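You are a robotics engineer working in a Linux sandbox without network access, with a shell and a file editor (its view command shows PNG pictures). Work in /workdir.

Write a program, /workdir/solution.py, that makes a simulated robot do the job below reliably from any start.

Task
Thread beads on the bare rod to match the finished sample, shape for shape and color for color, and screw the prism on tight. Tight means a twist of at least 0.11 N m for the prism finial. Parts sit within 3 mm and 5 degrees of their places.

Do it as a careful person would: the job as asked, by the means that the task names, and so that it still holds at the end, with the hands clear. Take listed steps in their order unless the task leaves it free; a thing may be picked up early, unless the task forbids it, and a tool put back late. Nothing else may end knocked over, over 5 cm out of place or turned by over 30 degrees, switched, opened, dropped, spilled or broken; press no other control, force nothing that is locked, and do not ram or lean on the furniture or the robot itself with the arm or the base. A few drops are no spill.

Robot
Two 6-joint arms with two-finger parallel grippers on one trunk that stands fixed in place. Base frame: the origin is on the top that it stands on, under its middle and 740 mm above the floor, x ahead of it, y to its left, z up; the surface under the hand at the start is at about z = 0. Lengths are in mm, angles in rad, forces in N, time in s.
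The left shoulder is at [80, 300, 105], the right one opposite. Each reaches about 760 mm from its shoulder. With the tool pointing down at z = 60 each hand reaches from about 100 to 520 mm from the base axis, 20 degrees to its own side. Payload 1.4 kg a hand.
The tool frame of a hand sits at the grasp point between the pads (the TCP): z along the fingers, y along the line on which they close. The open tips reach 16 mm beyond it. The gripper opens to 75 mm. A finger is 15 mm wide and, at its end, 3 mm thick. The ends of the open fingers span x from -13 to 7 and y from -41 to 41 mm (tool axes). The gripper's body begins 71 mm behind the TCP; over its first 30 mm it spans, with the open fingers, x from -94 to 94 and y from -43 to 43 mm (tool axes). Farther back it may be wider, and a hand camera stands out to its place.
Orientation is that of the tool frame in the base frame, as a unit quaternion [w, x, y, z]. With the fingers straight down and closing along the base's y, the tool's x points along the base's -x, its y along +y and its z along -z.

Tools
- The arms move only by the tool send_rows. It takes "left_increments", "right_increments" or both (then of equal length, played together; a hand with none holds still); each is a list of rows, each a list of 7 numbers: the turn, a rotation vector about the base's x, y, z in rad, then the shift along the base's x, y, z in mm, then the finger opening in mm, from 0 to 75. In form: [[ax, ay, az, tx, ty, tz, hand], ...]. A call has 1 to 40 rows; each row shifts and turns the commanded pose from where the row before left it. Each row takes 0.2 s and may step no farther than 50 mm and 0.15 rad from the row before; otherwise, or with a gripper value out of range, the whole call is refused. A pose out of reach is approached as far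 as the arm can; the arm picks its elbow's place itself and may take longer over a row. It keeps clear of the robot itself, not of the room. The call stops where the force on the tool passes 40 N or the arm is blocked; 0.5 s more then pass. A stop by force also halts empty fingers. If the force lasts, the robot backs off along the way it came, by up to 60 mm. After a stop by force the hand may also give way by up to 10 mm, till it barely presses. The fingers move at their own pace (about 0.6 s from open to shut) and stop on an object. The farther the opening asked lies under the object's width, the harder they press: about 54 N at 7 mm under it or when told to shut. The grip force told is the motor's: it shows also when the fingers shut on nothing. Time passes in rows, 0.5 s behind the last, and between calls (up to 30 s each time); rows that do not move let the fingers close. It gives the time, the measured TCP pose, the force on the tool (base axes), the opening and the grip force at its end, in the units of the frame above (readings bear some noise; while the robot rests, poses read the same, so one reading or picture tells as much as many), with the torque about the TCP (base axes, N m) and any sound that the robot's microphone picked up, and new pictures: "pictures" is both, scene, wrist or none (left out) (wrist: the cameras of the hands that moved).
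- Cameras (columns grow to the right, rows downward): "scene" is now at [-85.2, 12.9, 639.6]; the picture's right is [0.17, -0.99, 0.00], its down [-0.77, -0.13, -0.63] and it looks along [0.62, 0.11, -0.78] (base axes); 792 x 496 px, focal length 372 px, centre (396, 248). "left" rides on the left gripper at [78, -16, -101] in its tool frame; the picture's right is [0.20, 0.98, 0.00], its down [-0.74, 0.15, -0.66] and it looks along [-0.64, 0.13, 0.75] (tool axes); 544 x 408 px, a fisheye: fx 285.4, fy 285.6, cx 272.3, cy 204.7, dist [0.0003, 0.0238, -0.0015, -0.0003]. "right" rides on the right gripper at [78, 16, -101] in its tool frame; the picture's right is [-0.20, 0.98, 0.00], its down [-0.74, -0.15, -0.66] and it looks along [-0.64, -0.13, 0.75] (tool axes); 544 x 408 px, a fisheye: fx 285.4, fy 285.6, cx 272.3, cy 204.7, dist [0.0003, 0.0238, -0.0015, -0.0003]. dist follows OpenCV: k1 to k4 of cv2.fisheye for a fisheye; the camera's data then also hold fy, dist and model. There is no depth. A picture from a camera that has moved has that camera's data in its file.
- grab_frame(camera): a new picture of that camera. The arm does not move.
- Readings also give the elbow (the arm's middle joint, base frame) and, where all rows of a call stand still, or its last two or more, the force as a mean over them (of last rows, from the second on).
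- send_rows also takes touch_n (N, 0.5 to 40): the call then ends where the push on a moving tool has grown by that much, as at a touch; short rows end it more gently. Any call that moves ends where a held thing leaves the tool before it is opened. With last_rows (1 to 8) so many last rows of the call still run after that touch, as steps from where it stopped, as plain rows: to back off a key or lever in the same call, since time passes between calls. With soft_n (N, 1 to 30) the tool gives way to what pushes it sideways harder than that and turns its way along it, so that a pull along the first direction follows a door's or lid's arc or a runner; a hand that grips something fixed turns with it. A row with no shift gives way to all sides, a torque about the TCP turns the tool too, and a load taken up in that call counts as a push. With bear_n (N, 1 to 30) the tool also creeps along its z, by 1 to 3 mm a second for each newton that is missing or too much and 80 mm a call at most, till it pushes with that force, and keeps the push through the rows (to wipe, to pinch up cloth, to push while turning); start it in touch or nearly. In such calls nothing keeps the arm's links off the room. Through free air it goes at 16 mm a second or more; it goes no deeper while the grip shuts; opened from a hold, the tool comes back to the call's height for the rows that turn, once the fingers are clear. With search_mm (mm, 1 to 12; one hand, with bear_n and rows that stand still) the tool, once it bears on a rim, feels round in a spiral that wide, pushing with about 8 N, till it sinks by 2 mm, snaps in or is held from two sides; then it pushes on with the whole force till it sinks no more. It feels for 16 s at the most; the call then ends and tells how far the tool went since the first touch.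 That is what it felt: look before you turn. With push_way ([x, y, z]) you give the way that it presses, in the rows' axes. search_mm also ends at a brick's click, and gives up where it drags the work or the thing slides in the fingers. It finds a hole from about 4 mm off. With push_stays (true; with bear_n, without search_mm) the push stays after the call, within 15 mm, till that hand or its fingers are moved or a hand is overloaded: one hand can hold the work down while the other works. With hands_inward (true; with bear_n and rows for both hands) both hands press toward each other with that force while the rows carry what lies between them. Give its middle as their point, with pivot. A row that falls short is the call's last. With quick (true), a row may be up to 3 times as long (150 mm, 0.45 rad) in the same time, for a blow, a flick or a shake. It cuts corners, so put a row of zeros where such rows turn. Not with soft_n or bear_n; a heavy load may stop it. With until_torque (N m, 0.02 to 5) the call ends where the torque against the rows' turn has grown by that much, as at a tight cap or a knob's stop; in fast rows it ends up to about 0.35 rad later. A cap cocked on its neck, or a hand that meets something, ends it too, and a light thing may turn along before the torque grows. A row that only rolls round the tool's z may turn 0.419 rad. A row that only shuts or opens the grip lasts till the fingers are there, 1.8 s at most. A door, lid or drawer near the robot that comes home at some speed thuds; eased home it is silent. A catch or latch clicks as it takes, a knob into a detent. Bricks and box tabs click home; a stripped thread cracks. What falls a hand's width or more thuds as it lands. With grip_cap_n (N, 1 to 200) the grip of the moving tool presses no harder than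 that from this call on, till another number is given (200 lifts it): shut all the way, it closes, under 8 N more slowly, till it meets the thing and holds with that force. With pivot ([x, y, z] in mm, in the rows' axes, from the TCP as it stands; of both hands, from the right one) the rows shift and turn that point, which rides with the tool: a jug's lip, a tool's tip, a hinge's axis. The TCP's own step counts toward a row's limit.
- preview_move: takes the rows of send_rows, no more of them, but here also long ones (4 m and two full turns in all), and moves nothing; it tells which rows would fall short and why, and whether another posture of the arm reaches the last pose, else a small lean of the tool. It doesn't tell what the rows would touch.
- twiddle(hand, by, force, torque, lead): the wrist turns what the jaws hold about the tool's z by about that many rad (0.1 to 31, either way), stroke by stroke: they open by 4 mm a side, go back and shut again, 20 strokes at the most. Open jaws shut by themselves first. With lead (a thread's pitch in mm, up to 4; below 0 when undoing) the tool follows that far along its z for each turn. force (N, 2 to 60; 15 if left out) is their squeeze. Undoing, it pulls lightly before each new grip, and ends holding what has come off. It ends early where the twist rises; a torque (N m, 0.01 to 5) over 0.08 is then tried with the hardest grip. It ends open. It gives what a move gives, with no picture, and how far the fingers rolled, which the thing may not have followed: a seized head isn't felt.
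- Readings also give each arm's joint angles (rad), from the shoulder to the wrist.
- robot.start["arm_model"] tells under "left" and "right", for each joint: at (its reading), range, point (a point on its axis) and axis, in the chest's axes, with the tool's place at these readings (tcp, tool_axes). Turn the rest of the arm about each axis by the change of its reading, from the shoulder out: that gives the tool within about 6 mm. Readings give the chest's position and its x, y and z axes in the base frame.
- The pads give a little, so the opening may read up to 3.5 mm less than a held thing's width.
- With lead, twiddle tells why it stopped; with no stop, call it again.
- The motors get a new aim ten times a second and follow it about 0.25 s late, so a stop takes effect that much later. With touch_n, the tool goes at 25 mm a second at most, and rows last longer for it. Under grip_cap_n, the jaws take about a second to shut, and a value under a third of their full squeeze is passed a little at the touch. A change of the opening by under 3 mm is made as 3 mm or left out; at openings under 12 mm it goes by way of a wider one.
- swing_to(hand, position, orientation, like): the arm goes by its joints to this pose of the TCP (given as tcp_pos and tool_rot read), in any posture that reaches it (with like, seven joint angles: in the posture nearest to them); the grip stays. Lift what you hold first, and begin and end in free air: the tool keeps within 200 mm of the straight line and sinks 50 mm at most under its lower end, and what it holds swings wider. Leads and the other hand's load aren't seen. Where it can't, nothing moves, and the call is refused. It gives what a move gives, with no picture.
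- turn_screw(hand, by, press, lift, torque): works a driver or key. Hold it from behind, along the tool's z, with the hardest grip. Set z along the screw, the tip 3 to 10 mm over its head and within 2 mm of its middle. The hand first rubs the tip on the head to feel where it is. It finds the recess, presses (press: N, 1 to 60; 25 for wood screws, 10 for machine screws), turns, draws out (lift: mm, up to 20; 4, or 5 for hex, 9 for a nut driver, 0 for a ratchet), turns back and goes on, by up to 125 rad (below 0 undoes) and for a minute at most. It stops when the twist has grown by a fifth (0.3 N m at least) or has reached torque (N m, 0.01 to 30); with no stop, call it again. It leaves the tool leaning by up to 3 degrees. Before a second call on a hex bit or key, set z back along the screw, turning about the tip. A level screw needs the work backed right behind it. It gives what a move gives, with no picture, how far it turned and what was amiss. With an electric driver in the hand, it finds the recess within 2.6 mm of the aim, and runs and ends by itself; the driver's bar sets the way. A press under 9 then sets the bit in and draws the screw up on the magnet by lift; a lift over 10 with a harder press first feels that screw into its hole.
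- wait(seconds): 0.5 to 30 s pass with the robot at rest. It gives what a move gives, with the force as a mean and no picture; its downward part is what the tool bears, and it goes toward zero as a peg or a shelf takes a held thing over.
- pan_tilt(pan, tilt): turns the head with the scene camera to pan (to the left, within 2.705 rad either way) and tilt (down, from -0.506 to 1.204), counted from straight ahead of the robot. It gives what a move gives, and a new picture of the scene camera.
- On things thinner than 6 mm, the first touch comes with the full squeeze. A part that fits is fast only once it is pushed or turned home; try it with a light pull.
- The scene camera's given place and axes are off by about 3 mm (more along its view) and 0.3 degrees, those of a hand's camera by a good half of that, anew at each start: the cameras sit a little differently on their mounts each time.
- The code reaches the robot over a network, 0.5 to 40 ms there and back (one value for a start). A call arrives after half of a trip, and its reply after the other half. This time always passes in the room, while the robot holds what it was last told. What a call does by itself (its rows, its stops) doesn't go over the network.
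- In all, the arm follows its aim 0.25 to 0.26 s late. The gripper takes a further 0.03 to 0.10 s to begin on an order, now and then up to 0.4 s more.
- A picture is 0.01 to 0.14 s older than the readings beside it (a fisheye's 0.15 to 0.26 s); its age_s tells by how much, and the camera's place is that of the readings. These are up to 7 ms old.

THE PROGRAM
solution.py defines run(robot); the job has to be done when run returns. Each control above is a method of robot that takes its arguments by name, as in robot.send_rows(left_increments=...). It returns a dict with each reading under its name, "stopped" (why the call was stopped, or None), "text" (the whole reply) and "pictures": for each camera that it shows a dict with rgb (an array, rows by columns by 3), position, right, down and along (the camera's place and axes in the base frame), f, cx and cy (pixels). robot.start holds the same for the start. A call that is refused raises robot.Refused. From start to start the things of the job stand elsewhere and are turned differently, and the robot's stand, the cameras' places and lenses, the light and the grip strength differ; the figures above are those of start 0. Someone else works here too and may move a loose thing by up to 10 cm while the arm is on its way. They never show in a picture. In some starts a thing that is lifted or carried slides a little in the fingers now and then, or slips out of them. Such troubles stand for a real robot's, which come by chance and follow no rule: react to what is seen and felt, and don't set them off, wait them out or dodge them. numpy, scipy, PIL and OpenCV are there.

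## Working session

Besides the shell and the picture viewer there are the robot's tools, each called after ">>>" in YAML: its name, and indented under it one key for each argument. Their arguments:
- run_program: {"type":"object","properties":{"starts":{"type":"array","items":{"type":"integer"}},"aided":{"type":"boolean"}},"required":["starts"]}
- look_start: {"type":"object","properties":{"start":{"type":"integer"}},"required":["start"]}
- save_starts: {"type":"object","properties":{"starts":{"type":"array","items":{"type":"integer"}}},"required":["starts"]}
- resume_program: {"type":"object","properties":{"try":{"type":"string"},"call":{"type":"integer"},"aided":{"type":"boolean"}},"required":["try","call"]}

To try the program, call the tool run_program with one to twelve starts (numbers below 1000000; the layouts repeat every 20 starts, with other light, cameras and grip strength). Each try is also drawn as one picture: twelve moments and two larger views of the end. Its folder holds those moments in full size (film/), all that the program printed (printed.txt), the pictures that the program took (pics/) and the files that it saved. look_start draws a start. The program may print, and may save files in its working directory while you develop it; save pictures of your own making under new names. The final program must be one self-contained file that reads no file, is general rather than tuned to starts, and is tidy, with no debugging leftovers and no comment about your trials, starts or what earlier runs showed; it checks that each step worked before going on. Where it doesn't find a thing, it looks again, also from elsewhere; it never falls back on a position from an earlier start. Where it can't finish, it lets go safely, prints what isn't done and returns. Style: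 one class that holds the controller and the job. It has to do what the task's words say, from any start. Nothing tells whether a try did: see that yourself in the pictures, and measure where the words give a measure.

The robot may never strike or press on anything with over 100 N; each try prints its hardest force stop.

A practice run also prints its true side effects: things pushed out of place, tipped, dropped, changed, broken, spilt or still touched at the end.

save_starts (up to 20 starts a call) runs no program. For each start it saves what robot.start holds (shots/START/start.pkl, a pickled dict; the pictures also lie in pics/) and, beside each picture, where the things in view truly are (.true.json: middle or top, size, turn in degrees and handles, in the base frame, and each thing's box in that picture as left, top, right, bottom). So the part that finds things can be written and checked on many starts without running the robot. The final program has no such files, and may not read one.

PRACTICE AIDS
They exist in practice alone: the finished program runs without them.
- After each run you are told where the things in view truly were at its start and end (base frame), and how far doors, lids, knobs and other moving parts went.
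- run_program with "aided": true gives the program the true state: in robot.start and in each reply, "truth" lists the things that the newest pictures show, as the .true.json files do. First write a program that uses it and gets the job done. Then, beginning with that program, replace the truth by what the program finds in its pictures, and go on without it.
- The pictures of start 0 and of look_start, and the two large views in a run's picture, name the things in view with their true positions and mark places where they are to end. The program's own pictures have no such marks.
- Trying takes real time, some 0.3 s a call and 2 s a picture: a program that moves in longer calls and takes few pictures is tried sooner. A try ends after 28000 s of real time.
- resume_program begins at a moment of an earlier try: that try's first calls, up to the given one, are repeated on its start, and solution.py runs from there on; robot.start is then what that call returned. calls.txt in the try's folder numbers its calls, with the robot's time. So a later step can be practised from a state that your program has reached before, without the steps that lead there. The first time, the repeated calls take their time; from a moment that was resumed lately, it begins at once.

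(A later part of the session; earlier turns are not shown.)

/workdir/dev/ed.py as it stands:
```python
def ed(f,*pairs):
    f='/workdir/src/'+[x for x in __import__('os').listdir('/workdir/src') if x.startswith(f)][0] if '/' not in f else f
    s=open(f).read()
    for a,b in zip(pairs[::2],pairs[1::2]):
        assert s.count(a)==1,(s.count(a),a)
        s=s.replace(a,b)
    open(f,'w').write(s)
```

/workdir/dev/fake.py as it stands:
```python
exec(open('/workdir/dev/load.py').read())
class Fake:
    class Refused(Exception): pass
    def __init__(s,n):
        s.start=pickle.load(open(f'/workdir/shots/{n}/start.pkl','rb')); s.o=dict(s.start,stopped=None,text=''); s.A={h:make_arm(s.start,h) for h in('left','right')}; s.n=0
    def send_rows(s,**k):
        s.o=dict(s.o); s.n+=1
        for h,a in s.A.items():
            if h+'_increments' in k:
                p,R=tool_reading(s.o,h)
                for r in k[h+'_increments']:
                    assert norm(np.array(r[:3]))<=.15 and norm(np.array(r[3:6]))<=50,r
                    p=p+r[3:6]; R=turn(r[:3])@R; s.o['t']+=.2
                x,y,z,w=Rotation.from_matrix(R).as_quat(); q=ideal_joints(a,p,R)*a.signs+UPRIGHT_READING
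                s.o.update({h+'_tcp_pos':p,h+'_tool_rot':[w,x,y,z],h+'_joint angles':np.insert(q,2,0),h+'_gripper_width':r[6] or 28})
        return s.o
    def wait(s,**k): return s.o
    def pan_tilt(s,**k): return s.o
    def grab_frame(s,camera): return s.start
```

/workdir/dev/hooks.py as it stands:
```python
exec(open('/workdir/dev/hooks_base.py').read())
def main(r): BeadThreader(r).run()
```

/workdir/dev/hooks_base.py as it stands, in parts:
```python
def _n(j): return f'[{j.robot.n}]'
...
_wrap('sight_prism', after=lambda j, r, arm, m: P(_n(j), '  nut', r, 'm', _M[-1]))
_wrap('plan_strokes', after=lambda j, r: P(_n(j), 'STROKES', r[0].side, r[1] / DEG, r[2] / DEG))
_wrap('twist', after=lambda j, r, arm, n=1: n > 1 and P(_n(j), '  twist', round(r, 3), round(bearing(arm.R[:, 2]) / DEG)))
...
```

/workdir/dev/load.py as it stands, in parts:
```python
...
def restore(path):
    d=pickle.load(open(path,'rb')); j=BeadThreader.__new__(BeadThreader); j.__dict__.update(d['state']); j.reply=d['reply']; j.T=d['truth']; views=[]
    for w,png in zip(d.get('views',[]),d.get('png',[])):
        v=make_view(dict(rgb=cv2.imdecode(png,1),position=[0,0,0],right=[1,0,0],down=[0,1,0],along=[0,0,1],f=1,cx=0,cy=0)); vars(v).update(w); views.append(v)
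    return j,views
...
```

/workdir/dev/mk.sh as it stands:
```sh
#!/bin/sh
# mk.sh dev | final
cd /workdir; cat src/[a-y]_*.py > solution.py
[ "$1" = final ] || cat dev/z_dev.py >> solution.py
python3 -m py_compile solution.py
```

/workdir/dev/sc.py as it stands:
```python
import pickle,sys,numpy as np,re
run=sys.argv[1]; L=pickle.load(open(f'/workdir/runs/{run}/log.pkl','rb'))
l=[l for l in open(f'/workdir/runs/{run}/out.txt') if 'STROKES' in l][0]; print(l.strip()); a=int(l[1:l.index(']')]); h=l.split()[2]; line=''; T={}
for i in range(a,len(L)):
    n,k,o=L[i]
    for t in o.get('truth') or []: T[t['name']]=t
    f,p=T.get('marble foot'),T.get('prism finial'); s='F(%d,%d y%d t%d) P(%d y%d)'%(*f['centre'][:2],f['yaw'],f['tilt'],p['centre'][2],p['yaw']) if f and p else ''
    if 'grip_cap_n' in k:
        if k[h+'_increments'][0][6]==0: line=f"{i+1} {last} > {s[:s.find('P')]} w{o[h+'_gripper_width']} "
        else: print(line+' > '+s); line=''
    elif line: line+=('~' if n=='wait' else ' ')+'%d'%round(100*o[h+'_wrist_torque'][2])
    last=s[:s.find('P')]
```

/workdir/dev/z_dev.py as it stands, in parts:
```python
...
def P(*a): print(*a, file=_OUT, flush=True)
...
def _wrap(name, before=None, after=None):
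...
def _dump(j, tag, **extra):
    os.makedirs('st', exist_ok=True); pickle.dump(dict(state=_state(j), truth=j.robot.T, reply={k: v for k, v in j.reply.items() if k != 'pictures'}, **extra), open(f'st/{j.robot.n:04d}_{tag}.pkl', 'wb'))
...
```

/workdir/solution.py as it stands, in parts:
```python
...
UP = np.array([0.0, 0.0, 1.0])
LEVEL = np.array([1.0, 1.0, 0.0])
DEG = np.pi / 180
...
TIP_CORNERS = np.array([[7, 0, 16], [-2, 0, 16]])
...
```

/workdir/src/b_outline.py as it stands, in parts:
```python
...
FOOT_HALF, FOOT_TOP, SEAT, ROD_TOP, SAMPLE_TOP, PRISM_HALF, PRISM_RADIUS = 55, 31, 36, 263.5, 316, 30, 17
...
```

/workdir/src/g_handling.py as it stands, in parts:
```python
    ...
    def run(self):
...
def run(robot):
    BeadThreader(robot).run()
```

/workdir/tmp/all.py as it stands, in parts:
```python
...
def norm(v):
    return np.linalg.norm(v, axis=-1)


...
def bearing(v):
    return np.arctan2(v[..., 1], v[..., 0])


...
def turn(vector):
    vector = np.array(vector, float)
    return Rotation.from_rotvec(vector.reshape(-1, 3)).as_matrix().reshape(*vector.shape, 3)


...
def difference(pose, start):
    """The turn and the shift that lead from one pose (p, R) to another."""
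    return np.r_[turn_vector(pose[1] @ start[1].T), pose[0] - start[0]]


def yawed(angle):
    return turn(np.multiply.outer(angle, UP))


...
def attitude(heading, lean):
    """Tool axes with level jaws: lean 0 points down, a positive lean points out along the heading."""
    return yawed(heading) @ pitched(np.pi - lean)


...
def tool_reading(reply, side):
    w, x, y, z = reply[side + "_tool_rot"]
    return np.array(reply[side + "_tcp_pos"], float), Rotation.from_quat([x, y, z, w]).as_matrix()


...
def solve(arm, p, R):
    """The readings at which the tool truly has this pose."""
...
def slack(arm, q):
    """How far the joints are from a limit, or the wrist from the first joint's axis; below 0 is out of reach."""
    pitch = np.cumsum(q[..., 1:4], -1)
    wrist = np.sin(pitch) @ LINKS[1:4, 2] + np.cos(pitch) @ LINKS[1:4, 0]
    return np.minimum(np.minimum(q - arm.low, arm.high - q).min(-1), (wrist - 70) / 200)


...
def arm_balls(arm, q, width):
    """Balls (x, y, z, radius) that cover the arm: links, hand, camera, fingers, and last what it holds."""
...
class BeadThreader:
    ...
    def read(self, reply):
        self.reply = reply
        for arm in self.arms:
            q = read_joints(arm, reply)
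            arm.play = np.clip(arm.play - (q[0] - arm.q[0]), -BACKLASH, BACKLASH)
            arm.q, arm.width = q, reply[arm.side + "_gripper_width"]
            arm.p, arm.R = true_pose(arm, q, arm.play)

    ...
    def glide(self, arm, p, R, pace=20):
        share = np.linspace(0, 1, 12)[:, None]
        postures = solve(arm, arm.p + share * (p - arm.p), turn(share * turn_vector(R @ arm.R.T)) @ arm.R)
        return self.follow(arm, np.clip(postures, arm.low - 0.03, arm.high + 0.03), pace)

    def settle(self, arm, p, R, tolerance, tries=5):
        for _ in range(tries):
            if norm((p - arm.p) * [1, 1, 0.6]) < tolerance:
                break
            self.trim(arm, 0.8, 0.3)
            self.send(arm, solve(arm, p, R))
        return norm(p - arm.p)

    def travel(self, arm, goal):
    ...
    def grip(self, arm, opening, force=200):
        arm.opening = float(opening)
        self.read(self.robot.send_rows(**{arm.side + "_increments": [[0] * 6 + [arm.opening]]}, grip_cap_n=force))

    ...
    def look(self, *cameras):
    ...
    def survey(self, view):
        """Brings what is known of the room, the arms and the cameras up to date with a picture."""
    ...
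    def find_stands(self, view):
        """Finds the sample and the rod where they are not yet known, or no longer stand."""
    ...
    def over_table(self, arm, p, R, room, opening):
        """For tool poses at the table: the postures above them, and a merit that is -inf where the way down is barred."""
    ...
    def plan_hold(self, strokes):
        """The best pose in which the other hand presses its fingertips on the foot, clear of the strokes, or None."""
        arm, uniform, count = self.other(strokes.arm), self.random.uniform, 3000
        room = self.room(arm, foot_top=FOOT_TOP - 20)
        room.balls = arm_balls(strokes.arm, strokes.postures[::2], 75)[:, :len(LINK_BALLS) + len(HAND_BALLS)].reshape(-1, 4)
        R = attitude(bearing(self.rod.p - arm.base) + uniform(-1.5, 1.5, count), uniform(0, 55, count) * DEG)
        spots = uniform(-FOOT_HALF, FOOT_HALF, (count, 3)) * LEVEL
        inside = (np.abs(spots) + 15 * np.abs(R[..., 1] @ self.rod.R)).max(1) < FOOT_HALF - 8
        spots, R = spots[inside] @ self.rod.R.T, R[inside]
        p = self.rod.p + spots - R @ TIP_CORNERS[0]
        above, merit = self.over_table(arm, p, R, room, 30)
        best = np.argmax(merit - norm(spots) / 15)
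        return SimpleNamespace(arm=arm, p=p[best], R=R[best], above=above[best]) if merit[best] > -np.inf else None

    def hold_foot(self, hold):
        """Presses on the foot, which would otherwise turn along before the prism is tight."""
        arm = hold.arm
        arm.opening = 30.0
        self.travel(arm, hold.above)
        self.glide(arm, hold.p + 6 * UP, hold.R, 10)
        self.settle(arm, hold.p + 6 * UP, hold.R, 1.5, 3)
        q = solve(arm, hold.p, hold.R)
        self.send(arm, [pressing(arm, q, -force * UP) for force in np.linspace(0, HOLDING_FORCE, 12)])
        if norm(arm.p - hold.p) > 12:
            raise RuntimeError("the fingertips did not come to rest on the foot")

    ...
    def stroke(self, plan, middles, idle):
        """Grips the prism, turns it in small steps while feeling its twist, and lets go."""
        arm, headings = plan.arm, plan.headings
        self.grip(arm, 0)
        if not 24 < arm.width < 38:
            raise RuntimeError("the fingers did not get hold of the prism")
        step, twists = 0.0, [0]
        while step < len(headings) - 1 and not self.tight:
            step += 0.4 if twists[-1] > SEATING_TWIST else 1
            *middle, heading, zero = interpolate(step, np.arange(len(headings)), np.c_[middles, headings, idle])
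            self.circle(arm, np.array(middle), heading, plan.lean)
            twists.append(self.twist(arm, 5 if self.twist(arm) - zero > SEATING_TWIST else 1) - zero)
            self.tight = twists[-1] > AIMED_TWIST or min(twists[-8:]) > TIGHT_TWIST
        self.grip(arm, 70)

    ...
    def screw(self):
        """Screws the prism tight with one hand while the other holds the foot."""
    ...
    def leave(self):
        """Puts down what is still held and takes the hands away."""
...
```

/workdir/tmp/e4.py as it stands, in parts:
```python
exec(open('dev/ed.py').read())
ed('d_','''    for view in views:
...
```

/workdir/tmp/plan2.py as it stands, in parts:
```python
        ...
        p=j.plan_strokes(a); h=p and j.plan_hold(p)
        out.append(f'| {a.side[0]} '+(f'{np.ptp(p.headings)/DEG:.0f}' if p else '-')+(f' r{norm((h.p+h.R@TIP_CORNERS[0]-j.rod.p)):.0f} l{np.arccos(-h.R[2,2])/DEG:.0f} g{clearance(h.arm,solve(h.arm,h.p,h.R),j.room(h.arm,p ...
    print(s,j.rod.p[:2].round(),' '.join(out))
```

View /workdir/shots/10/pics/000_scene.png

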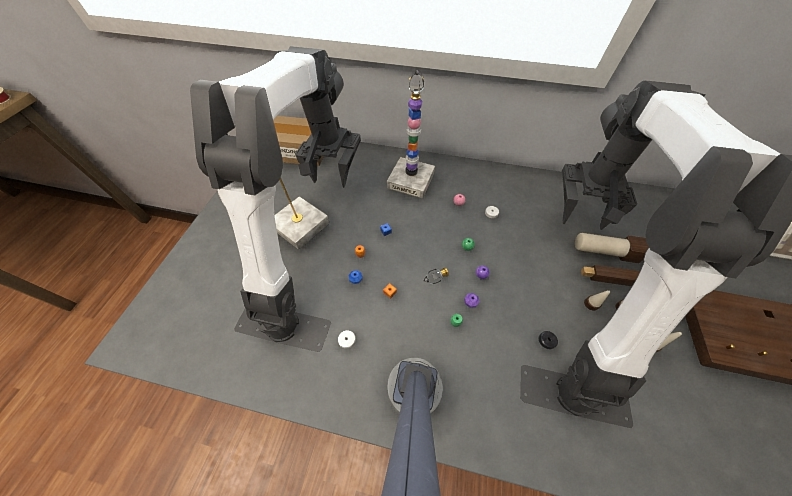

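```bash
cd /workdir && cat > tmp/h10.py <<'E'
exec(open('dev/fake.py').read())
f=Fake(10); j=BeadThreader(f); v,=j.look(j.head); j.find_stands(v); j.survey(v)
for a in j.arms: print(a.side,a.base,a.low,a.high)
a=j.arms[1]; print(j.rod.p, norm((j.rod.p-a.base)*LEVEL))
h=bearing(j.rod.p-a.base)
for lean in range(30,91,10):
  for roll in (0,45,90,120):
    R=attitude(h,lean*DEG)@yawed(roll*DEG); d=np.arange(500,800,5); p=a.base+np.outer(d,yawed(h)[:,0])+31*UP-R@[0,0,16]
    q=solve(a,p,np.tile(R,(len(d),1,1))); ok=slack(a,q)>0.01
    if ok.any():
        i=np.nonzero(ok)[0][-1]; b=arm_balls(a,q[i],30); print(lean,roll,d[i],q[i],(b[2:19,2]-b[2:19,3]).min().round())
E
python3 tmp/h10.py
```

```text
left [ 59.9 300.    0. ] [-1.9  -1.    0.45 -1.5  -1.35 -2.02] [1.9  2.   2.7  1.5  1.35 2.02]
right [  59.9 -300.     0. ] [-1.9  -1.    0.45 -1.5  -1.35 -2.02] [1.9  2.   2.7  1.5  1.35 2.02]
[331.35 378.57  31.  ] 730.8448282242905
30 0 590 [ 1.19  1.06  0.56  0.97 -0.   -0.  ] 77.0
30 45 605 [ 1.13  1.11  0.5   0.99 -0.03  0.74] 88.0
30 90 635 [ 1.11  1.13  0.52  0.94 -0.04  1.5 ] 78.0
40 0 640 [ 1.19  1.13  0.5   0.79 -0.   -0.  ] 52.0
40 45 650 [ 1.13  1.13  0.53  0.75 -0.04  0.74] 76.0
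40 90 680 [ 1.11  1.2   0.49  0.74 -0.05  1.51] 65.0
50 0 685 [ 1.19  1.2   0.48  0.57 -0.   -0.  ] 26.0
50 45 695 [ 1.14  1.22  0.47  0.55 -0.04  0.75] 54.0
50 90 715 [ 1.11  1.22  0.57  0.45 -0.06  1.52] 50.0
60 0 720 [ 1.19  1.21  0.58  0.28  0.   -0.  ] -0.0
60 45 730 [ 1.14  1.26  0.52  0.29 -0.05  0.76] 32.0
60 90 750 [ 1.12  1.34  0.47  0.26 -0.06  1.53] 33.0
70 0 755 [ 1.19  1.33  0.48  0.08 -0.    0.  ] -27.0
70 45 760 [ 1.14  1.36  0.47  0.06 -0.05  0.77] 8.0
70 90 770 [ 1.12  1.4   0.51 -0.02 -0.07  1.55] 15.0
80 0 775 [ 1.19  1.39  0.53 -0.2  -0.    0.  ] -52.0
80 45 775 [ 1.14  1.4   0.57 -0.25 -0.05  0.78] -15.0
80 90 780 [ 1.12  1.47  0.54 -0.29 -0.07  1.56] -3.0
90 0 785 [ 1.19  1.47  0.55 -0.47  0.   -0.  ] -75.0
90 45 785 [ 1.14  1.51  0.5  -0.48 -0.05  0.79] -38.0
90 90 780 [ 1.12  1.57  0.52 -0.55 -0.07  1.57] -35.0
```

```bash
cd /workdir && python3 dev/sc.py 020_start4 | cut -c1-420; sed -n 225,262p runs/020_start4/out.txt | cut -c1-200
```

```text
[585] STROKES left 70.0 [ -14.5  -24.5  -34.5  -44.5  -54.5  -64.5  -74.5  -84.5  -94.5 -104.5 -114.5]
650 F(289,-176 y107 t0)  > F(289,-176 y107 t0)  w31.0  4 0 1 1 6 2 3 0 5 -1 > F(290,-176 y107 t0) P(289 y87)
666 F(290,-176 y107 t0)  > F(290,-176 y107 t0)  w32.3  1 2 3 2 5 4 2 -2 1 5 > F(290,-176 y107 t0) P(289 y-13)
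682 F(290,-176 y107 t0)  > F(290,-176 y107 t0)  w33.0  0 -2 0 -2 7 3 2 2 5 1 > F(290,-176 y107 t0) P(289 y-113)
697 F(290,-176 y107 t0)  > F(290,-176 y107 t0)  w32.6  1 7 3 3 3 -2 2 3 2 5 > F(290,-176 y107 t0) P(288 y146)
713 F(290,-176 y107 t0)  > F(290,-176 y107 t0)  w31.0  7 3 2 4 3 2 2 5 -2 3 > F(290,-176 y107 t0) P(288 y45)
729 F(290,-176 y107 t0)  > F(290,-176 y107 t0)  w31.7  -2 0 3 -1 -1 -1 1 1 1 -3 > F(290,-176 y107 t0) P(288 y-54)
744 F(290,-176 y107 t0)  > F(290,-176 y107 t0)  w33.0  3 1 2 4 4 0 1 -3 5 4 > F(290,-176 y107 t0) P(288 y-155)
762 F(290,-176 y107 t0)  > F(290,-176 y107 t0)  w33.0  4 2 2 -1 2 4 0 2 1 3 > F(290,-176 y107 t0) P(287 y105)
779 F(290,-176 y107 t0)  > F(290,-176 y107 t0)  w31.7  4 4 3 2 4 4 4 4 4 1 > F(290,-176 y107 t0) P(287 y2)
797 F(290,-176 y107 t0)  > F(290,-176 y107 t0)  w31.4  1 -2 1 -1 -4 4 1 3 -1 -4 > F(290,-176 y107 t0) P(287 y-95)
812 F(290,-176 y107 t0)  > F(290,-176 y107 t0)  w32.3  -3 5 0 1 1 -2 2 1 2 -2 > F(290,-176 y107 t0) P(287 y166)
828 F(290,-176 y107 t0)  > F(290,-176 y107 t0)  w33.0  1 -1 1 3 2 0 0 4 5 -1 > F(290,-176 y107 t0) P(287 y65)
843 F(290,-176 y107 t0)  > F(290,-176 y107 t0)  w32.6  3 3 1 -3 0 3 1 1 1 2 > F(290,-176 y107 t0) P(286 y-36)
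861 F(290,-176 y107 t0)  > F(290,-176 y107 t0)  w30.7  1 -1 3 2 -3 3 0 2 4 4 > F(290,-176 y106 t0) P(286 y-137)
877 F(290,-176 y106 t0)  > F(290,-176 y106 t0)  w31.7  -1 2 -2 0 -1 2 0 2 6 -1 > F(290,-176 y106 t0) P(286 y124)
893 F(290,-176 y106 t0)  > F(290,-176 y106 t0)  w33.0  3 6 3 3 1 3 -4 4 4 0 > F(290,-176 y106 t0) P(286 y23)
909 F(290,-176 y106 t0)  > F(290,-176 y106 t0)  w32.6  0 4 8~1~2~1~2 2 3 -2 0 2 4 1 > F(290,-176 y106 t0) P(285 y-77)
930 F(290,-176 y106 t0)  > F(290,-176 y106 t0)  w31.0  5 4 5 2 2 3 -1 7 6 5 > F(291,-176 y106 t0) P(285 y-179)
948 F(291,-176 y106 t0)  > F(290,-176 y106 t0)  w31.4  4 2 3 3 2 -1 1 2 -2 4 > F(291,-177 y106 t0) P(285 y84)
965 F(291,-177 y106 t0)  > F(291,-176 y106 t0)  w32.6  6 2 2 -2 0 3 1 -2 -1 2 > F(291,-177 y106 t0) P(285 y-14)
980 F(291,-177 y106 t0)  > F(291,-177 y106 t0)  w33.0  -3 2 1 0 -2 3 2 3 0 0 > F(291,-177 y106 t0) P(285 y-115)
996 F(291,-177 y106 t0)  > F(291,-177 y106 t0)  w32.6  3 2 4 6 4 11~6~5~6~5 14~6~4~7~5 7 10~10~5~8~7 13~5~8~8~6 > F(295,-173 y101 t0) P(284 y146)
1030 F(295,-173 y101 t0)  > F(295,-173 y101 t0)  w31.0  8~8~8~9~10 14~4~3~7~9 9~10~7~6~12 9~11~9~10~9 13~14~9~10~8 6 13~15~10~9~11 15~11~11~12~10 4 12~15~8~12~13 18~11~12~12~15 4 1 11~18~11~11~12 15~12~3~7~5 16~12~13~11~11 > F(313,-180 y30 t0) P(284 y47)
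1102 F(313,-180 y30 t0)  > F(313,-180 y31 t0)  w31.4  25~10~7~7~2 15~8~4~4~2 10~6~8~9~9 19~12~6~15~8 4 24~12~10~6~8 19~12~11~7~10 20~8~4~6~5 13~9~4~6~5 6 13~10~5~4~-1 20~10~11~8~8 13~12~7~12~12 11~16~16~10~14 11~13~9~5~11 16~16~10~14~13 > F(319,-189 y-56 t0) P(284 y-44)
1182 F(319,-189 y-56 t0)  > F(319,-189 y-56 t0)  w31.7  10~5~8~6~2 19~12~11~13~7 15~14~17~15~17 35~15~9~10~9 21~12~8~13~11 11~10~9~10~12 3 38~17~11~7~7 12~10~6~8~7 11~9~5~7~7 -1 27~5~3~7~5 10~6~1~2~1 42~9~10~10~6 8 16~9~3~8~4 > F(317,-197 y-143 t0) P(284 y-135)
1257 F(317,-197 y-143 t0)  > F(317,-197 y-143 t0)  w31.7  12~5~4~2~1 14~8~8~8~7 15~2~3~3~3 39~0~2~6~6 21~14~12~9~15 40~18~16~18~20 > F(333,-192 y-171 t0) P(284 y-165)
 > F(333,-192 y-171 t0) P(284 y-165)
[558]   settle [-0.5  0.3 -0.4]
[565] ENTER False [ 0.2  0.2 -2.8] h 3
[569]   rod [ 287.5 -177.   261.6] [0.1 0.2 0.7] [array([ 2.1, -0.2,  0.3]), array([-0.1,  0.5,  2.9])] m [0.62, 0.55]
[569]   load [-0.5  0.1  4.7] [-0.2 -0.5  0. ] end [ 287.8 -176.1  268.9] m 0.52
[570]   settle [-0.  -0.   0.1]
[573] ENTER True [-0.5 -0.3 -3.5] h 3
[576]   load [-0.5  0.4  4.5] [-0.8  0.6  0. ] end [ 287.1 -177.3  258. ] m 0.53
[581]   SHOWS True 0.8
[581] MOUNTED 11
[585] t=1035 survey scene eye [-91.   2. 635.] n=4 res [1.3 0.2 0.2] med 0.21 loose 2 former 16
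[585] STROKES left 70.0 [ -14.5  -24.5  -34.5  -44.5  -54.5  -64.5  -74.5  -84.5  -94.5 -104.5 -114.5]
[591]   twist 0.003 -15
[593]   nut [ 282.2 -176.4  288. ] m 0.64
[596]   twist -0.01 -24
[598]   nut [ 284.5 -175.8  288.7] m 0.63
[601]   twist 0.003 -34
[603]   nut [ 287.1 -176.9  288.7] m 0.71
[606]   twist 0.01 -44
[608]   nut [ 288.6 -177.1  288.8] m 0.72
[611]   twist 0.0 -54
[613]   nut [ 289.2 -178.3  288.7] m 0.69
[616]   twist 0.03 -64
[618]   nut [ 288.4 -178.   288.8] m 0.67
[621]   twist 0.01 -74
[623]   nut [ 288.8 -178.8  288.5] m 0.71
[626]   twist 0.02 -84
[628]   nut [ 288.3 -179.   288.3] m 0.72
[631]   twist 0.02 -94
[633]   nut [ 288.1 -179.   288.3] m 0.72
[636]   twist 0.03 -104
[638]   nut [ 287.7 -178.9  288.5] m 0.7
[641]   twist -0.007 -114
[643]   nut [ 287.5 -179.3  288.4] m 0.69
[646]   nut [ 284.8 -176.9  288.4] m 0.72
[649]   settle [-0.5 -2.2 -2.9]
[664]   nut [ 287.4 -177.2  288.4] m 0.71
[665]   settle [0.6 0.4 0.9]
[680]   nut [ 289.  -177.3  288. ] m 0.69
```

```bash
cd /workdir && python3 - <<'E'
exec(open('dev/load.py').read())
j,_=restore('runs/020_start4/st/0581_mark.pkl')
print(j.__dict__.keys())
for a in j.arms: print({k:v for k,v in vars(a).items() if k not in('errors','eye','eye_axes','low','high')})
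print(tool_reading(j.reply,'left'))
E
ls runs/020_start4; grep -n "def send" -A32 runs/020_start4/*.py | head -60
```

```text
dict_keys(['arms', 'head', 'random', 'rod', 'sample', 'loose', 'former', 'clutter', 'pattern', 'stack', 'occupied', 'combed', 'tight', 'reply', 'T'])
{'side': 'left', 'signs': array([-1.,  1.,  1.,  1., -1., -1.]), 'base': array([ 59.9, 300. ,   0. ]), 'parked': array([ 1.3, -0.2,  1.4,  0.8,  0. ,  0. ]), 'q': array([-0.75,  0.16,  1.2 ,  0.77,  0.79,  0.37]), 'play': np.float64(-0.00225), 'aim': (array([308.77, -78.05, 333.49]), array([[-0.03,  1.  , -0.06],
       [ 0.37, -0.04, -0.93],
       [-0.93, -0.05, -0.37]])), 'opening': 75.0, 'width': 74.9, 'load': None, 'failed': [], 'p': array([307.97, -82.55, 320.8 ]), 'R': array([[ 0.02,  1.  , -0.05],
       [ 0.41, -0.06, -0.91],
       [-0.91, -0.  , -0.41]])}
{'side': 'right', 'signs': array([1., 1., 1., 1., 1., 1.]), 'base': array([  59.9, -300. ,    0. ]), 'parked': array([-1.3, -0.2,  1.4,  0.8,  0. ,  0. ]), 'q': array([ 1.24, -0.81,  2.1 ,  0.58,  1.18,  0.35]), 'play': np.float64(-0.00225), 'aim': (array([ 256.75, -177.66,  325.7 ]), array([[-0.13, -0.04,  0.99],
       [ 0.06,  1.  ,  0.04],
       [-0.99,  0.07, -0.12]])), 'opening': 53.999999999999986, 'width': 54.1, 'load': None, 'failed': [], 'p': array([ 257.33, -180.16,  321.63]), 'R': array([[-0.12, -0.06,  0.99],
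       [-0.  ,  1.  ,  0.06],
       [-0.99,  0.01, -0.12]])}
(array([307.5, -78.5, 331.4]), array([[-0.03,  1.  , -0.06],
       [ 0.38, -0.04, -0.93],
       [-0.93, -0.05, -0.38]]))
calls.txt
film
film.png
log.pkl
out.txt
pics
printed.txt
solution.py
st
802:    def send(self, arm, postures):
803-        """Sends a row for each posture and tells whether all of them ran."""
804-        points, _, axes = chain(arm, np.reshape(postures, (-1, 6)))
805-        rows = []
806-        for p, R in zip(points[:, 6], axes):
807-            step = np.r_[turn_vector(R @ arm.aim[1].T), p - arm.aim[0]]
808-            parts = 1 + int(max(norm(step[:3]) / 0.149, norm(step[3:]) / 49))
809-            rows += [np.r_[step / parts, arm.opening].tolist()] * parts
810-            arm.aim = p, R
811-        for first in range(0, len(rows), 40):
812-            self.read(self.robot.send_rows(**{arm.side + "_increments": rows[first:first + 40]}))
813-            cut_short = self.reply["stopped"] or "out of reach" in self.reply["text"]
814-            if cut_short:
815-                arm.aim = tool_reading(self.reply, arm.side)
816-            if arm.load is not None and (arm.width < 0.4 * arm.load.width or "left the tool" in self.reply["text"]):
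817-                lost, arm.load = arm.load.thing, None
818-                raise RuntimeError(f"{name_of(lost)} left the fingers")
819-            if cut_short:
820-                return False
821-        return True
822-
823-    def trim(self, arm, shift_gain, turn_gain=0.0):
824-        """Makes the next rows take up a share of what the soft joints trail their command by."""
825-        (p, R), (at, axes) = arm.aim, tool_reading(self.reply, arm.side)
826-        arm.aim = p + shift_gain * np.clip(at - p, -12, 12), turn(turn_gain * np.clip(turn_vector(axes @ R.T), -0.04, 0.04)) @ R
827-
828-    def follow(self, arm, postures, pace):
829-        """Runs through closely spaced postures at up to pace mm a row, easing in and out."""
830-        points, _, R = chain(arm, postures)
831-        turned = np.maximum(norm(turn_vector(R[1:] @ inverse(R[:-1]))), np.abs(np.diff(postures, axis=0)).max(1))
832-        along = np.r_[0, np.cumsum(np.maximum(norm(np.diff(points[:, 6], axis=0)), 300 * turned) + 1e-6)]
833-        count = int(np.ceil(along[-1] / pace)) + 3
834-        steps = np.minimum(np.minimum(np.arange(count) + 1, count - np.arange(count)), 4)
```

```bash
cd /workdir && python3 - <<'E'
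exec(open('dev/ed.py').read())
ed('g_','''        R = attitude(bearing(self.rod.p - arm.base) + uniform(-1.5, 1.5, count), uniform(0, 55, count) * DEG)
        spots = uniform(-FOOT_HALF, FOOT_HALF, (count, 3)) * LEVEL
        inside = (np.abs(spots) + 15 * np.abs(R[..., 1] @ self.rod.R)).max(1) < FOOT_HALF - 8
        spots, R = spots[inside] @ self.rod.R.T, R[inside]
        p = self.rod.p + spots - R @ TIP_CORNERS[0]
        above, merit = self.over_table(arm, p, R, room, 30)
        best = np.argmax(merit - norm(spots) / 15)
''','''        heading, lean, roll = uniform([-1.5, 0, -1.6], [1.5, 1.2, 1.6], (count, 3)).T
        R = attitude(bearing(self.rod.p - arm.base) + heading, lean) @ yawed(roll)
        spots = uniform(-1, 1, (count, 3)) * (FOOT_HALF - 13) * LEVEL @ self.rod.R.T
        p = self.rod.p + spots - R @ TIP_CORNERS.mean(0)
        above, merit = self.over_table(arm, p, R, room, 0)
        best = np.argmax(merit - norm(spots) / 15 - 2 * lean - 0.3 * np.abs(roll))
''','self.random.uniform, 3000','self.random.uniform, 6000',
'''        arm.opening = 30.0
        self.travel(arm, hold.above)
        self.glide(arm, hold.p + 6 * UP, hold.R, 10)
        self.settle(arm, hold.p + 6 * UP, hold.R, 1.5, 3)
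''','''        self.grip(arm, 0)
        self.travel(arm, hold.above)
        self.glide(arm, hold.p + 8 * UP, hold.R, 10)
        self.settle(arm, hold.p + 8 * UP, hold.R, 1.5, 3)
''')
ed('/workdir/dev/hooks_base.py',"""_wrap('plan_strokes', after=lambda j, r: P(_n(j), 'STROKES', r[0].side, r[1] / DEG, r[2] / DEG))""",
"""_wrap('turn_prism', before=lambda j, r: (P(_n(j), 'STROKES', r.arm.side, r.lean / DEG, r.headings / DEG)))
_wrap('hold_foot', after=lambda j, r, h: P(_n(j), 'HOLD', h.arm.side, h.p - j.rod.p, h.R[:, 2] * 10, 'off', h.arm.p - h.p, j.reply[h.arm.side + '_force']))
_wrap('stroke', before=lambda j, *a: _dump(j, 'stroke', args=a))
_wrap('slip_on')""")
ed('/workdir/tmp/plan2.py',"foot_top=11),30,True):.0f}'","foot_top=11),0,True):.0f} roll{np.arcsin(h.R[2,1])/DEG:.0f}'")
E
cat >> dev/hooks_base.py <<'E'
def resumed(r, run, n, tag='mark'):
    d = pickle.load(open(f'/workdir/runs/{run}/st/{n:04d}_{tag}.pkl', 'rb')); j = BeadThreader.__new__(BeadThreader)
    j.__dict__.update(d['state']); j.robot = r; j.extra = d.get('args'); r.n = n
    L = pickle.load(open(f'/workdir/runs/{run}/log.pkl', 'rb'))[:n]; r.log = L
    for a in j.arms:
        if not hasattr(a, 'command'):
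            s = pickle.load(open(f'/workdir/shots/{run.split("start")[1]}/start.pkl', 'rb')); p, R = tool_reading(s, a.side)
            for name, k, o in L:
                for row in k.get(a.side + '_increments', []): p, R = p + row[3:6], turn(row[:3]) @ R
                if a.side + '_increments' in k and (o['stopped'] or 'out of reach' in o['text']): p, R = tool_reading(o, a.side)
            a.command = p, R; a.lead = difference(a.command, a.aim); P(a.side, 'lead', a.lead * [57, 57, 57, 1, 1, 1])
    j.read(r.start)
    return j
E
python3 tmp/plan2.py
```

```text
0 [256.  45.] l200:221/84 l214:220/83 l175:206/87 r66:224/88 r79:205/86 r76:208/81 | l 100 r40 l42 g18 roll32 | r 110 r41 l31 g19 roll-28
1 [318.   8.] l203:211/84 l212:209/86 l214:212/80 r189:221/84 r179:210/90 r207:212/82 | l 110 r41 l24 g19 roll24 | r 110 r40 l31 g19 roll-28
2 [346. -15.] l201:211/78 l206:209/80 l207:214/85 r241:221/78 r237:210/84 r272:208/86 | l 110 r38 l19 g19 roll19 | r 110 r41 l32 g18 roll-24
3 [153. -72.] l24:199/135 l21:212/151 l18:184/152 r169:222/99 r190:210/126 r- | l 100 r41 l30 g19 roll27 | r 80 r39 l31 g17 roll-25
4 [ 288. -181.] l- l33:181/101 l25:212/98 r326:208/92 r224:215/94 r260:208/87 | l 100 r44 l25 g18 roll24 | r 80 r38 l23 g19 roll-23
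5 [ 389. -171.] l- l73:221/87 l97:204/84 r305:216/80 r282:212/84 r281:210/87 | l 100 r38 l26 g8 roll25 | r 100 r41 l29 g17 roll-24
6 [271.  47.] l215:221/80 l229:207/90 l197:206/88 r84:224/84 r89:210/79 r83:204/86 | l 100 r40 l42 g18 roll32 | r 110 r36 l28 g18 roll-27
7 [361.  74.] l314:211/74 l324:207/82 l325:214/81 r- r168:206/94 r143:203/90 | l 110 r40 l19 g17 roll19 | r 100 r39 l28 g19 roll-27
8 [379.  61.] l309:219/80 l322:207/80 l321:206/89 r- r191:206/91 r185:216/84 | l 110 r40 l37 g18 roll30 | r 100 r39 l31 g18 roll-27
9 [335.  23.] l241:211/80 l247:209/82 l254:212/76 r186:221/80 r177:210/86 r201:208/89 | l 110 r39 l19 g19 roll19 | r 110 r42 l29 g18 roll-24
10 [331. 379.] l69:258/52 l61:238/54 l71:263/70 r- r- r26:204/72 | l 100 r41 l53 g17 roll-53 | r - NOHOLD
11 [299.  42.] l238:211/88 l241:209/90 l250:198/89 r122:221/88 r120:211/79 r117:212/86 | l 100 r43 l31 g19 roll24 | r 110 r38 l31 g19 roll-28
12 [ 215. -107.] l25:199/127 l21:212/128 l21:214/118 r248:210/90 r257:220/80 r- | l 110 r40 l26 g17 roll24 | r 80 r41 l32 g18 roll-28
13 [345.   3.] l228:211/78 l227:209/81 l232:214/86 r219:221/78 r218:210/84 r239:208/87 | l 110 r41 l37 g19 roll30 | r 110 r42 l26 g19 roll-24
14 [312.  75.] l286:211/83 l306:209/86 l281:206/87 r93:224/87 r84:210/89 r87:212/82 | l 100 r39 l42 g18 roll32 | r 100 r37 l28 g19 roll-27
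15 [340.   8.] l230:211/79 l227:209/82 l236:212/75 r211:221/79 r207:210/85 r227:208/88 | l 110 r41 l42 g18 roll32 | r 110 r39 l31 g19 roll-28
16 [315. -32.] l133:211/84 l153:209/87 l155:212/80 r236:221/84 r242:210/90 r270:212/83 | l 110 r42 l24 g19 roll24 | r 100 r40 l31 g19 roll-28
17 [465. -28.] l- l275:207/92 l298:204/80 r- r288:216/76 r292:208/81 | l 100 r41 l38 g18 roll35 | r 100 r42 l32 g18 roll-29
18 [286.   7.] l155:200/96 l191:207/87 l185:198/92 r165:224/81 r153:211/83 r166:204/83 | l 100 r39 l42 g18 roll32 | r 110 r41 l31 g19 roll-28
19 [311. -19.] l147:211/85 l172:209/88 l168:205/83 r217:221/85 r219:213/73 r241:212/84 | l 110 r39 l19 g19 roll19 | r 110 r41 l28 g19 roll-27
```

```bash
cd /workdir && cat > dev/hooks.py <<'E'
exec(open('/workdir/dev/hooks_base.py').read())
def main(r):
    j = resumed(r, '020_start4', 581)
    try: j.screw()
    finally: j.leave()
E
sh dev/mk.sh dev
```

```text
(no output)
```

>>> resume_program:
  try: "020_start4"
  call: 581
  aided: true

```text
start 4: the program ran to its end; ended at 1826 s after 470 calls; force stops 0; side effects: none; picture: runs/021_start4/film.png
truly, at the start (base frame, mm): marble foot middle [290.0, -175.0, 132.0], turned 107.0 degrees; flat onyx bead middle [410.0, -40.0, 7.0], turned 56.0 degrees; round amethyst bead middle [439.0, 22.0, 14.0], turned 81.0 degrees; flat moonstone bead middle [293.0, -295.0, 7.0], turned -119.0 degrees; faceted lapis bead middle [222.0, -68.0, 13.0], turned -173.0 degrees; cube amber bead middle [304.0, 114.0, 11.0], turned 74.0 degrees; barrel jade bead middle [409.0, -123.0, 13.0], turned -3.0 degrees; flat moonstone bead middle [92.0, 158.0, 7.0], turned 125.0 degrees; round rose quartz bead middle [287.0, -366.0, 14.0], turned 112.0 degrees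; cube lapis bead middle [298.0, 186.0, 11.0], turned -75.0 degrees; faceted amethyst bead middle [119.0, -97.0, 13.0], turned 128.0 degrees; prism finial middle [382.0, -298.0, 17.0], turned -167.0 degrees; round jade bead middle [404.0, -218.0, 14.0], turned -154.0 degrees; medium ring cone middle [312.0, -505.0, 34.0], turned -90.0 degrees; supply carton middle [657.0, 340.0, 40.0], turned -86.0 degrees; barrel amber bead middle [323.0, 39.0, 13.0], turned -53.0 degrees
truly, at the end (base frame, mm): marble foot middle [289.0, -175.0, 132.0], turned 107.0 degrees; flat onyx bead middle [289.0, -175.0, 43.0], turned 75.0 degrees; round amethyst bead middle [289.0, -175.0, 64.0], turned 95.0 degrees; flat moonstone bead middle [289.0, -174.0, 85.0], turned -154.0 degrees; faceted lapis bead middle [289.0, -174.0, 105.0], turned 138.0 degrees; cube amber bead middle [289.0, -175.0, 128.0], turned 71.0 degrees; barrel jade bead middle [289.0, -175.0, 152.0], turned -83.0 degrees; flat moonstone bead middle [289.0, -175.0, 172.0], turned 52.0 degrees; round rose quartz bead middle [290.0, -175.0, 193.0], turned 91.0 degrees; cube lapis bead middle [290.0, -174.0, 218.0], turned -108.0 degrees; faceted amethyst bead middle [289.0, -175.0, 241.0], turned 139.0 degrees; prism finial middle [289.0, -175.0, 284.0], turned 138.0 degrees; medium ring cone middle [312.0, -505.0, 34.0], turned -90.0 degrees; square post middle [392.0, -570.0, 14.0], turned 4.0 degrees
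```

```bash
cd /workdir; python3 dev/sc.py 021_start4 | cut -c1-520; grep -v "nut \|settle\|twist" runs/021_start4/out.txt | cut -c1-220; cat runs/021_start4/printed.txt
```

```text
[590] STROKES left 70.0 [ -14.5  -24.5  -34.5  -44.5  -54.5  -64.5  -74.5  -84.5  -94.5 -104.5 -114.5]
655 F(289,-175 y107 t0)  > F(289,-175 y107 t0)  w31.0  2 -2 5 0 1 -1 -3 -4 1 6 > F(289,-175 y107 t0) P(289 y88)
673 F(289,-175 y107 t0)  > F(289,-175 y107 t0)  w32.0  0 1 3 7 1 0 1 4 2 1 > F(289,-175 y107 t0) P(289 y-8)
691 F(289,-175 y107 t0)  > F(289,-175 y107 t0)  w32.6  6 -1 0 4 -1 5 -3 3 5 1 > F(289,-175 y107 t0) P(289 y-106)
706 F(289,-175 y107 t0)  > F(289,-175 y107 t0)  w33.0  2 -1 5 1 1 6 7 6 6 -2 > F(289,-175 y107 t0) P(288 y155)
721 F(289,-175 y107 t0)  > F(289,-175 y107 t0)  w32.3  -2 2 -1 3 3 5 2 7 4 5 > F(289,-175 y107 t0) P(288 y54)
736 F(289,-175 y107 t0)  > F(289,-175 y107 t0)  w30.7  -4 2 4 2 2 3 1 -1 0 0 > F(289,-175 y107 t0) P(288 y-45)
752 F(289,-175 y107 t0)  > F(289,-175 y107 t0)  w31.7  -4 -6 1 0 0 -1 4 4 -2 2 > F(289,-175 y107 t0) P(288 y-143)
769 F(289,-175 y107 t0)  > F(289,-175 y107 t0)  w32.6  -4 2 0 0 0 -2 5 5 1 4 > F(289,-175 y107 t0) P(287 y121)
787 F(289,-175 y107 t0)  > F(289,-175 y107 t0)  w33.0  3 1 4 1 2 -3 2 3 2 3 > F(289,-175 y107 t0) P(287 y22)
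803 F(289,-175 y107 t0)  > F(289,-175 y107 t0)  w32.6  7 2 2 2 6 3 1 0 -1 1 > F(289,-175 y107 t0) P(287 y-78)
821 F(289,-175 y107 t0)  > F(289,-175 y107 t0)  w31.0  4 3 3 2 0 5 2 3 -3 1 > F(289,-175 y107 t0) P(287 y-179)
836 F(289,-175 y107 t0)  > F(289,-175 y107 t0)  w31.7  -4 -2 2 0 0 4 -1 -1 -1 -3 > F(289,-175 y107 t0) P(287 y86)
851 F(289,-175 y107 t0)  > F(289,-175 y107 t0)  w32.3  3 1 -2 -4 4 -3 2 -4 -3 -2 > F(289,-175 y107 t0) P(286 y-9)
869 F(289,-175 y107 t0)  > F(289,-175 y107 t0)  w33.0  -2 1 1 2 0 -1 -1 -3 5 -1 > F(289,-175 y107 t0) P(286 y-108)
884 F(289,-175 y107 t0)  > F(289,-175 y107 t0)  w33.0  2 6 4 4 6 1 5 1 0 1 > F(289,-175 y107 t0) P(286 y153)
900 F(289,-175 y107 t0)  > F(289,-175 y107 t0)  w32.0  4 2 6 3 2 -1 1 4 -1 2 > F(289,-175 y107 t0) P(286 y53)
916 F(289,-175 y107 t0)  > F(289,-175 y107 t0)  w30.7  -3 3 1 6 -2 0 2 2 4 5 > F(289,-175 y107 t0) P(285 y-45)
932 F(289,-175 y107 t0)  > F(289,-175 y107 t0)  w31.7  0 1 4 -3 3 4 1 6 3 -1 > F(289,-175 y107 t0) P(285 y-139)
947 F(289,-175 y107 t0)  > F(289,-175 y107 t0)  w32.3  -2 1 -1 -1 -2 -1 -1 1 0 8~-2~1~1~-1 > F(289,-175 y107 t0) P(285 y124)
966 F(289,-175 y107 t0)  > F(289,-175 y107 t0)  w33.0  6 -3 3 -1 3 7 1 2 -1 -2 > F(289,-175 y107 t0) P(285 y26)
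981 F(289,-175 y107 t0)  > F(289,-175 y107 t0)  w33.0  1 1 2 3 0 2 4 7 5 1 > F(289,-175 y107 t0) P(285 y-73)
999 F(289,-175 y107 t0)  > F(289,-175 y107 t0)  w31.7  2 3 2 0 3 5 3 4 8~5~5~3~6 4 > F(289,-175 y107 t0) P(284 y-173)
1020 F(289,-175 y107 t0)  > F(289,-175 y107 t0)  w30.7  -1 7 7 41~19~12~12~10 24~18~14~17~12 32~23~17~18~12 31~26~17~19~14 > F(289,-175 y107 t0) P(284 y138)
 > F(289,-175 y107 t0) P(284 y138)
left lead [-0.2  0.2  0.1 -3.6  1.9  1.7]
right lead [ 0.6 -0.4 -0.4 -1.2  0.6  3.1]
[585] t=1035 survey scene eye [-91.   2. 635.] n=4 res [1.3 0.3 0.2] med 0.22 loose 2 former 16
[590] HOLD right [ 14.5 -45.9  14.9] [ 0.8  3.9 -9.2] off [-0.7 -2.3  0.4] [0.8, -1.0, 13.9]
[590] STROKES left 70.0 [ -14.5  -24.5  -34.5  -44.5  -54.5  -64.5  -74.5  -84.5  -94.5 -104.5 -114.5]
calls 1051 real 2882 cpu 11
```

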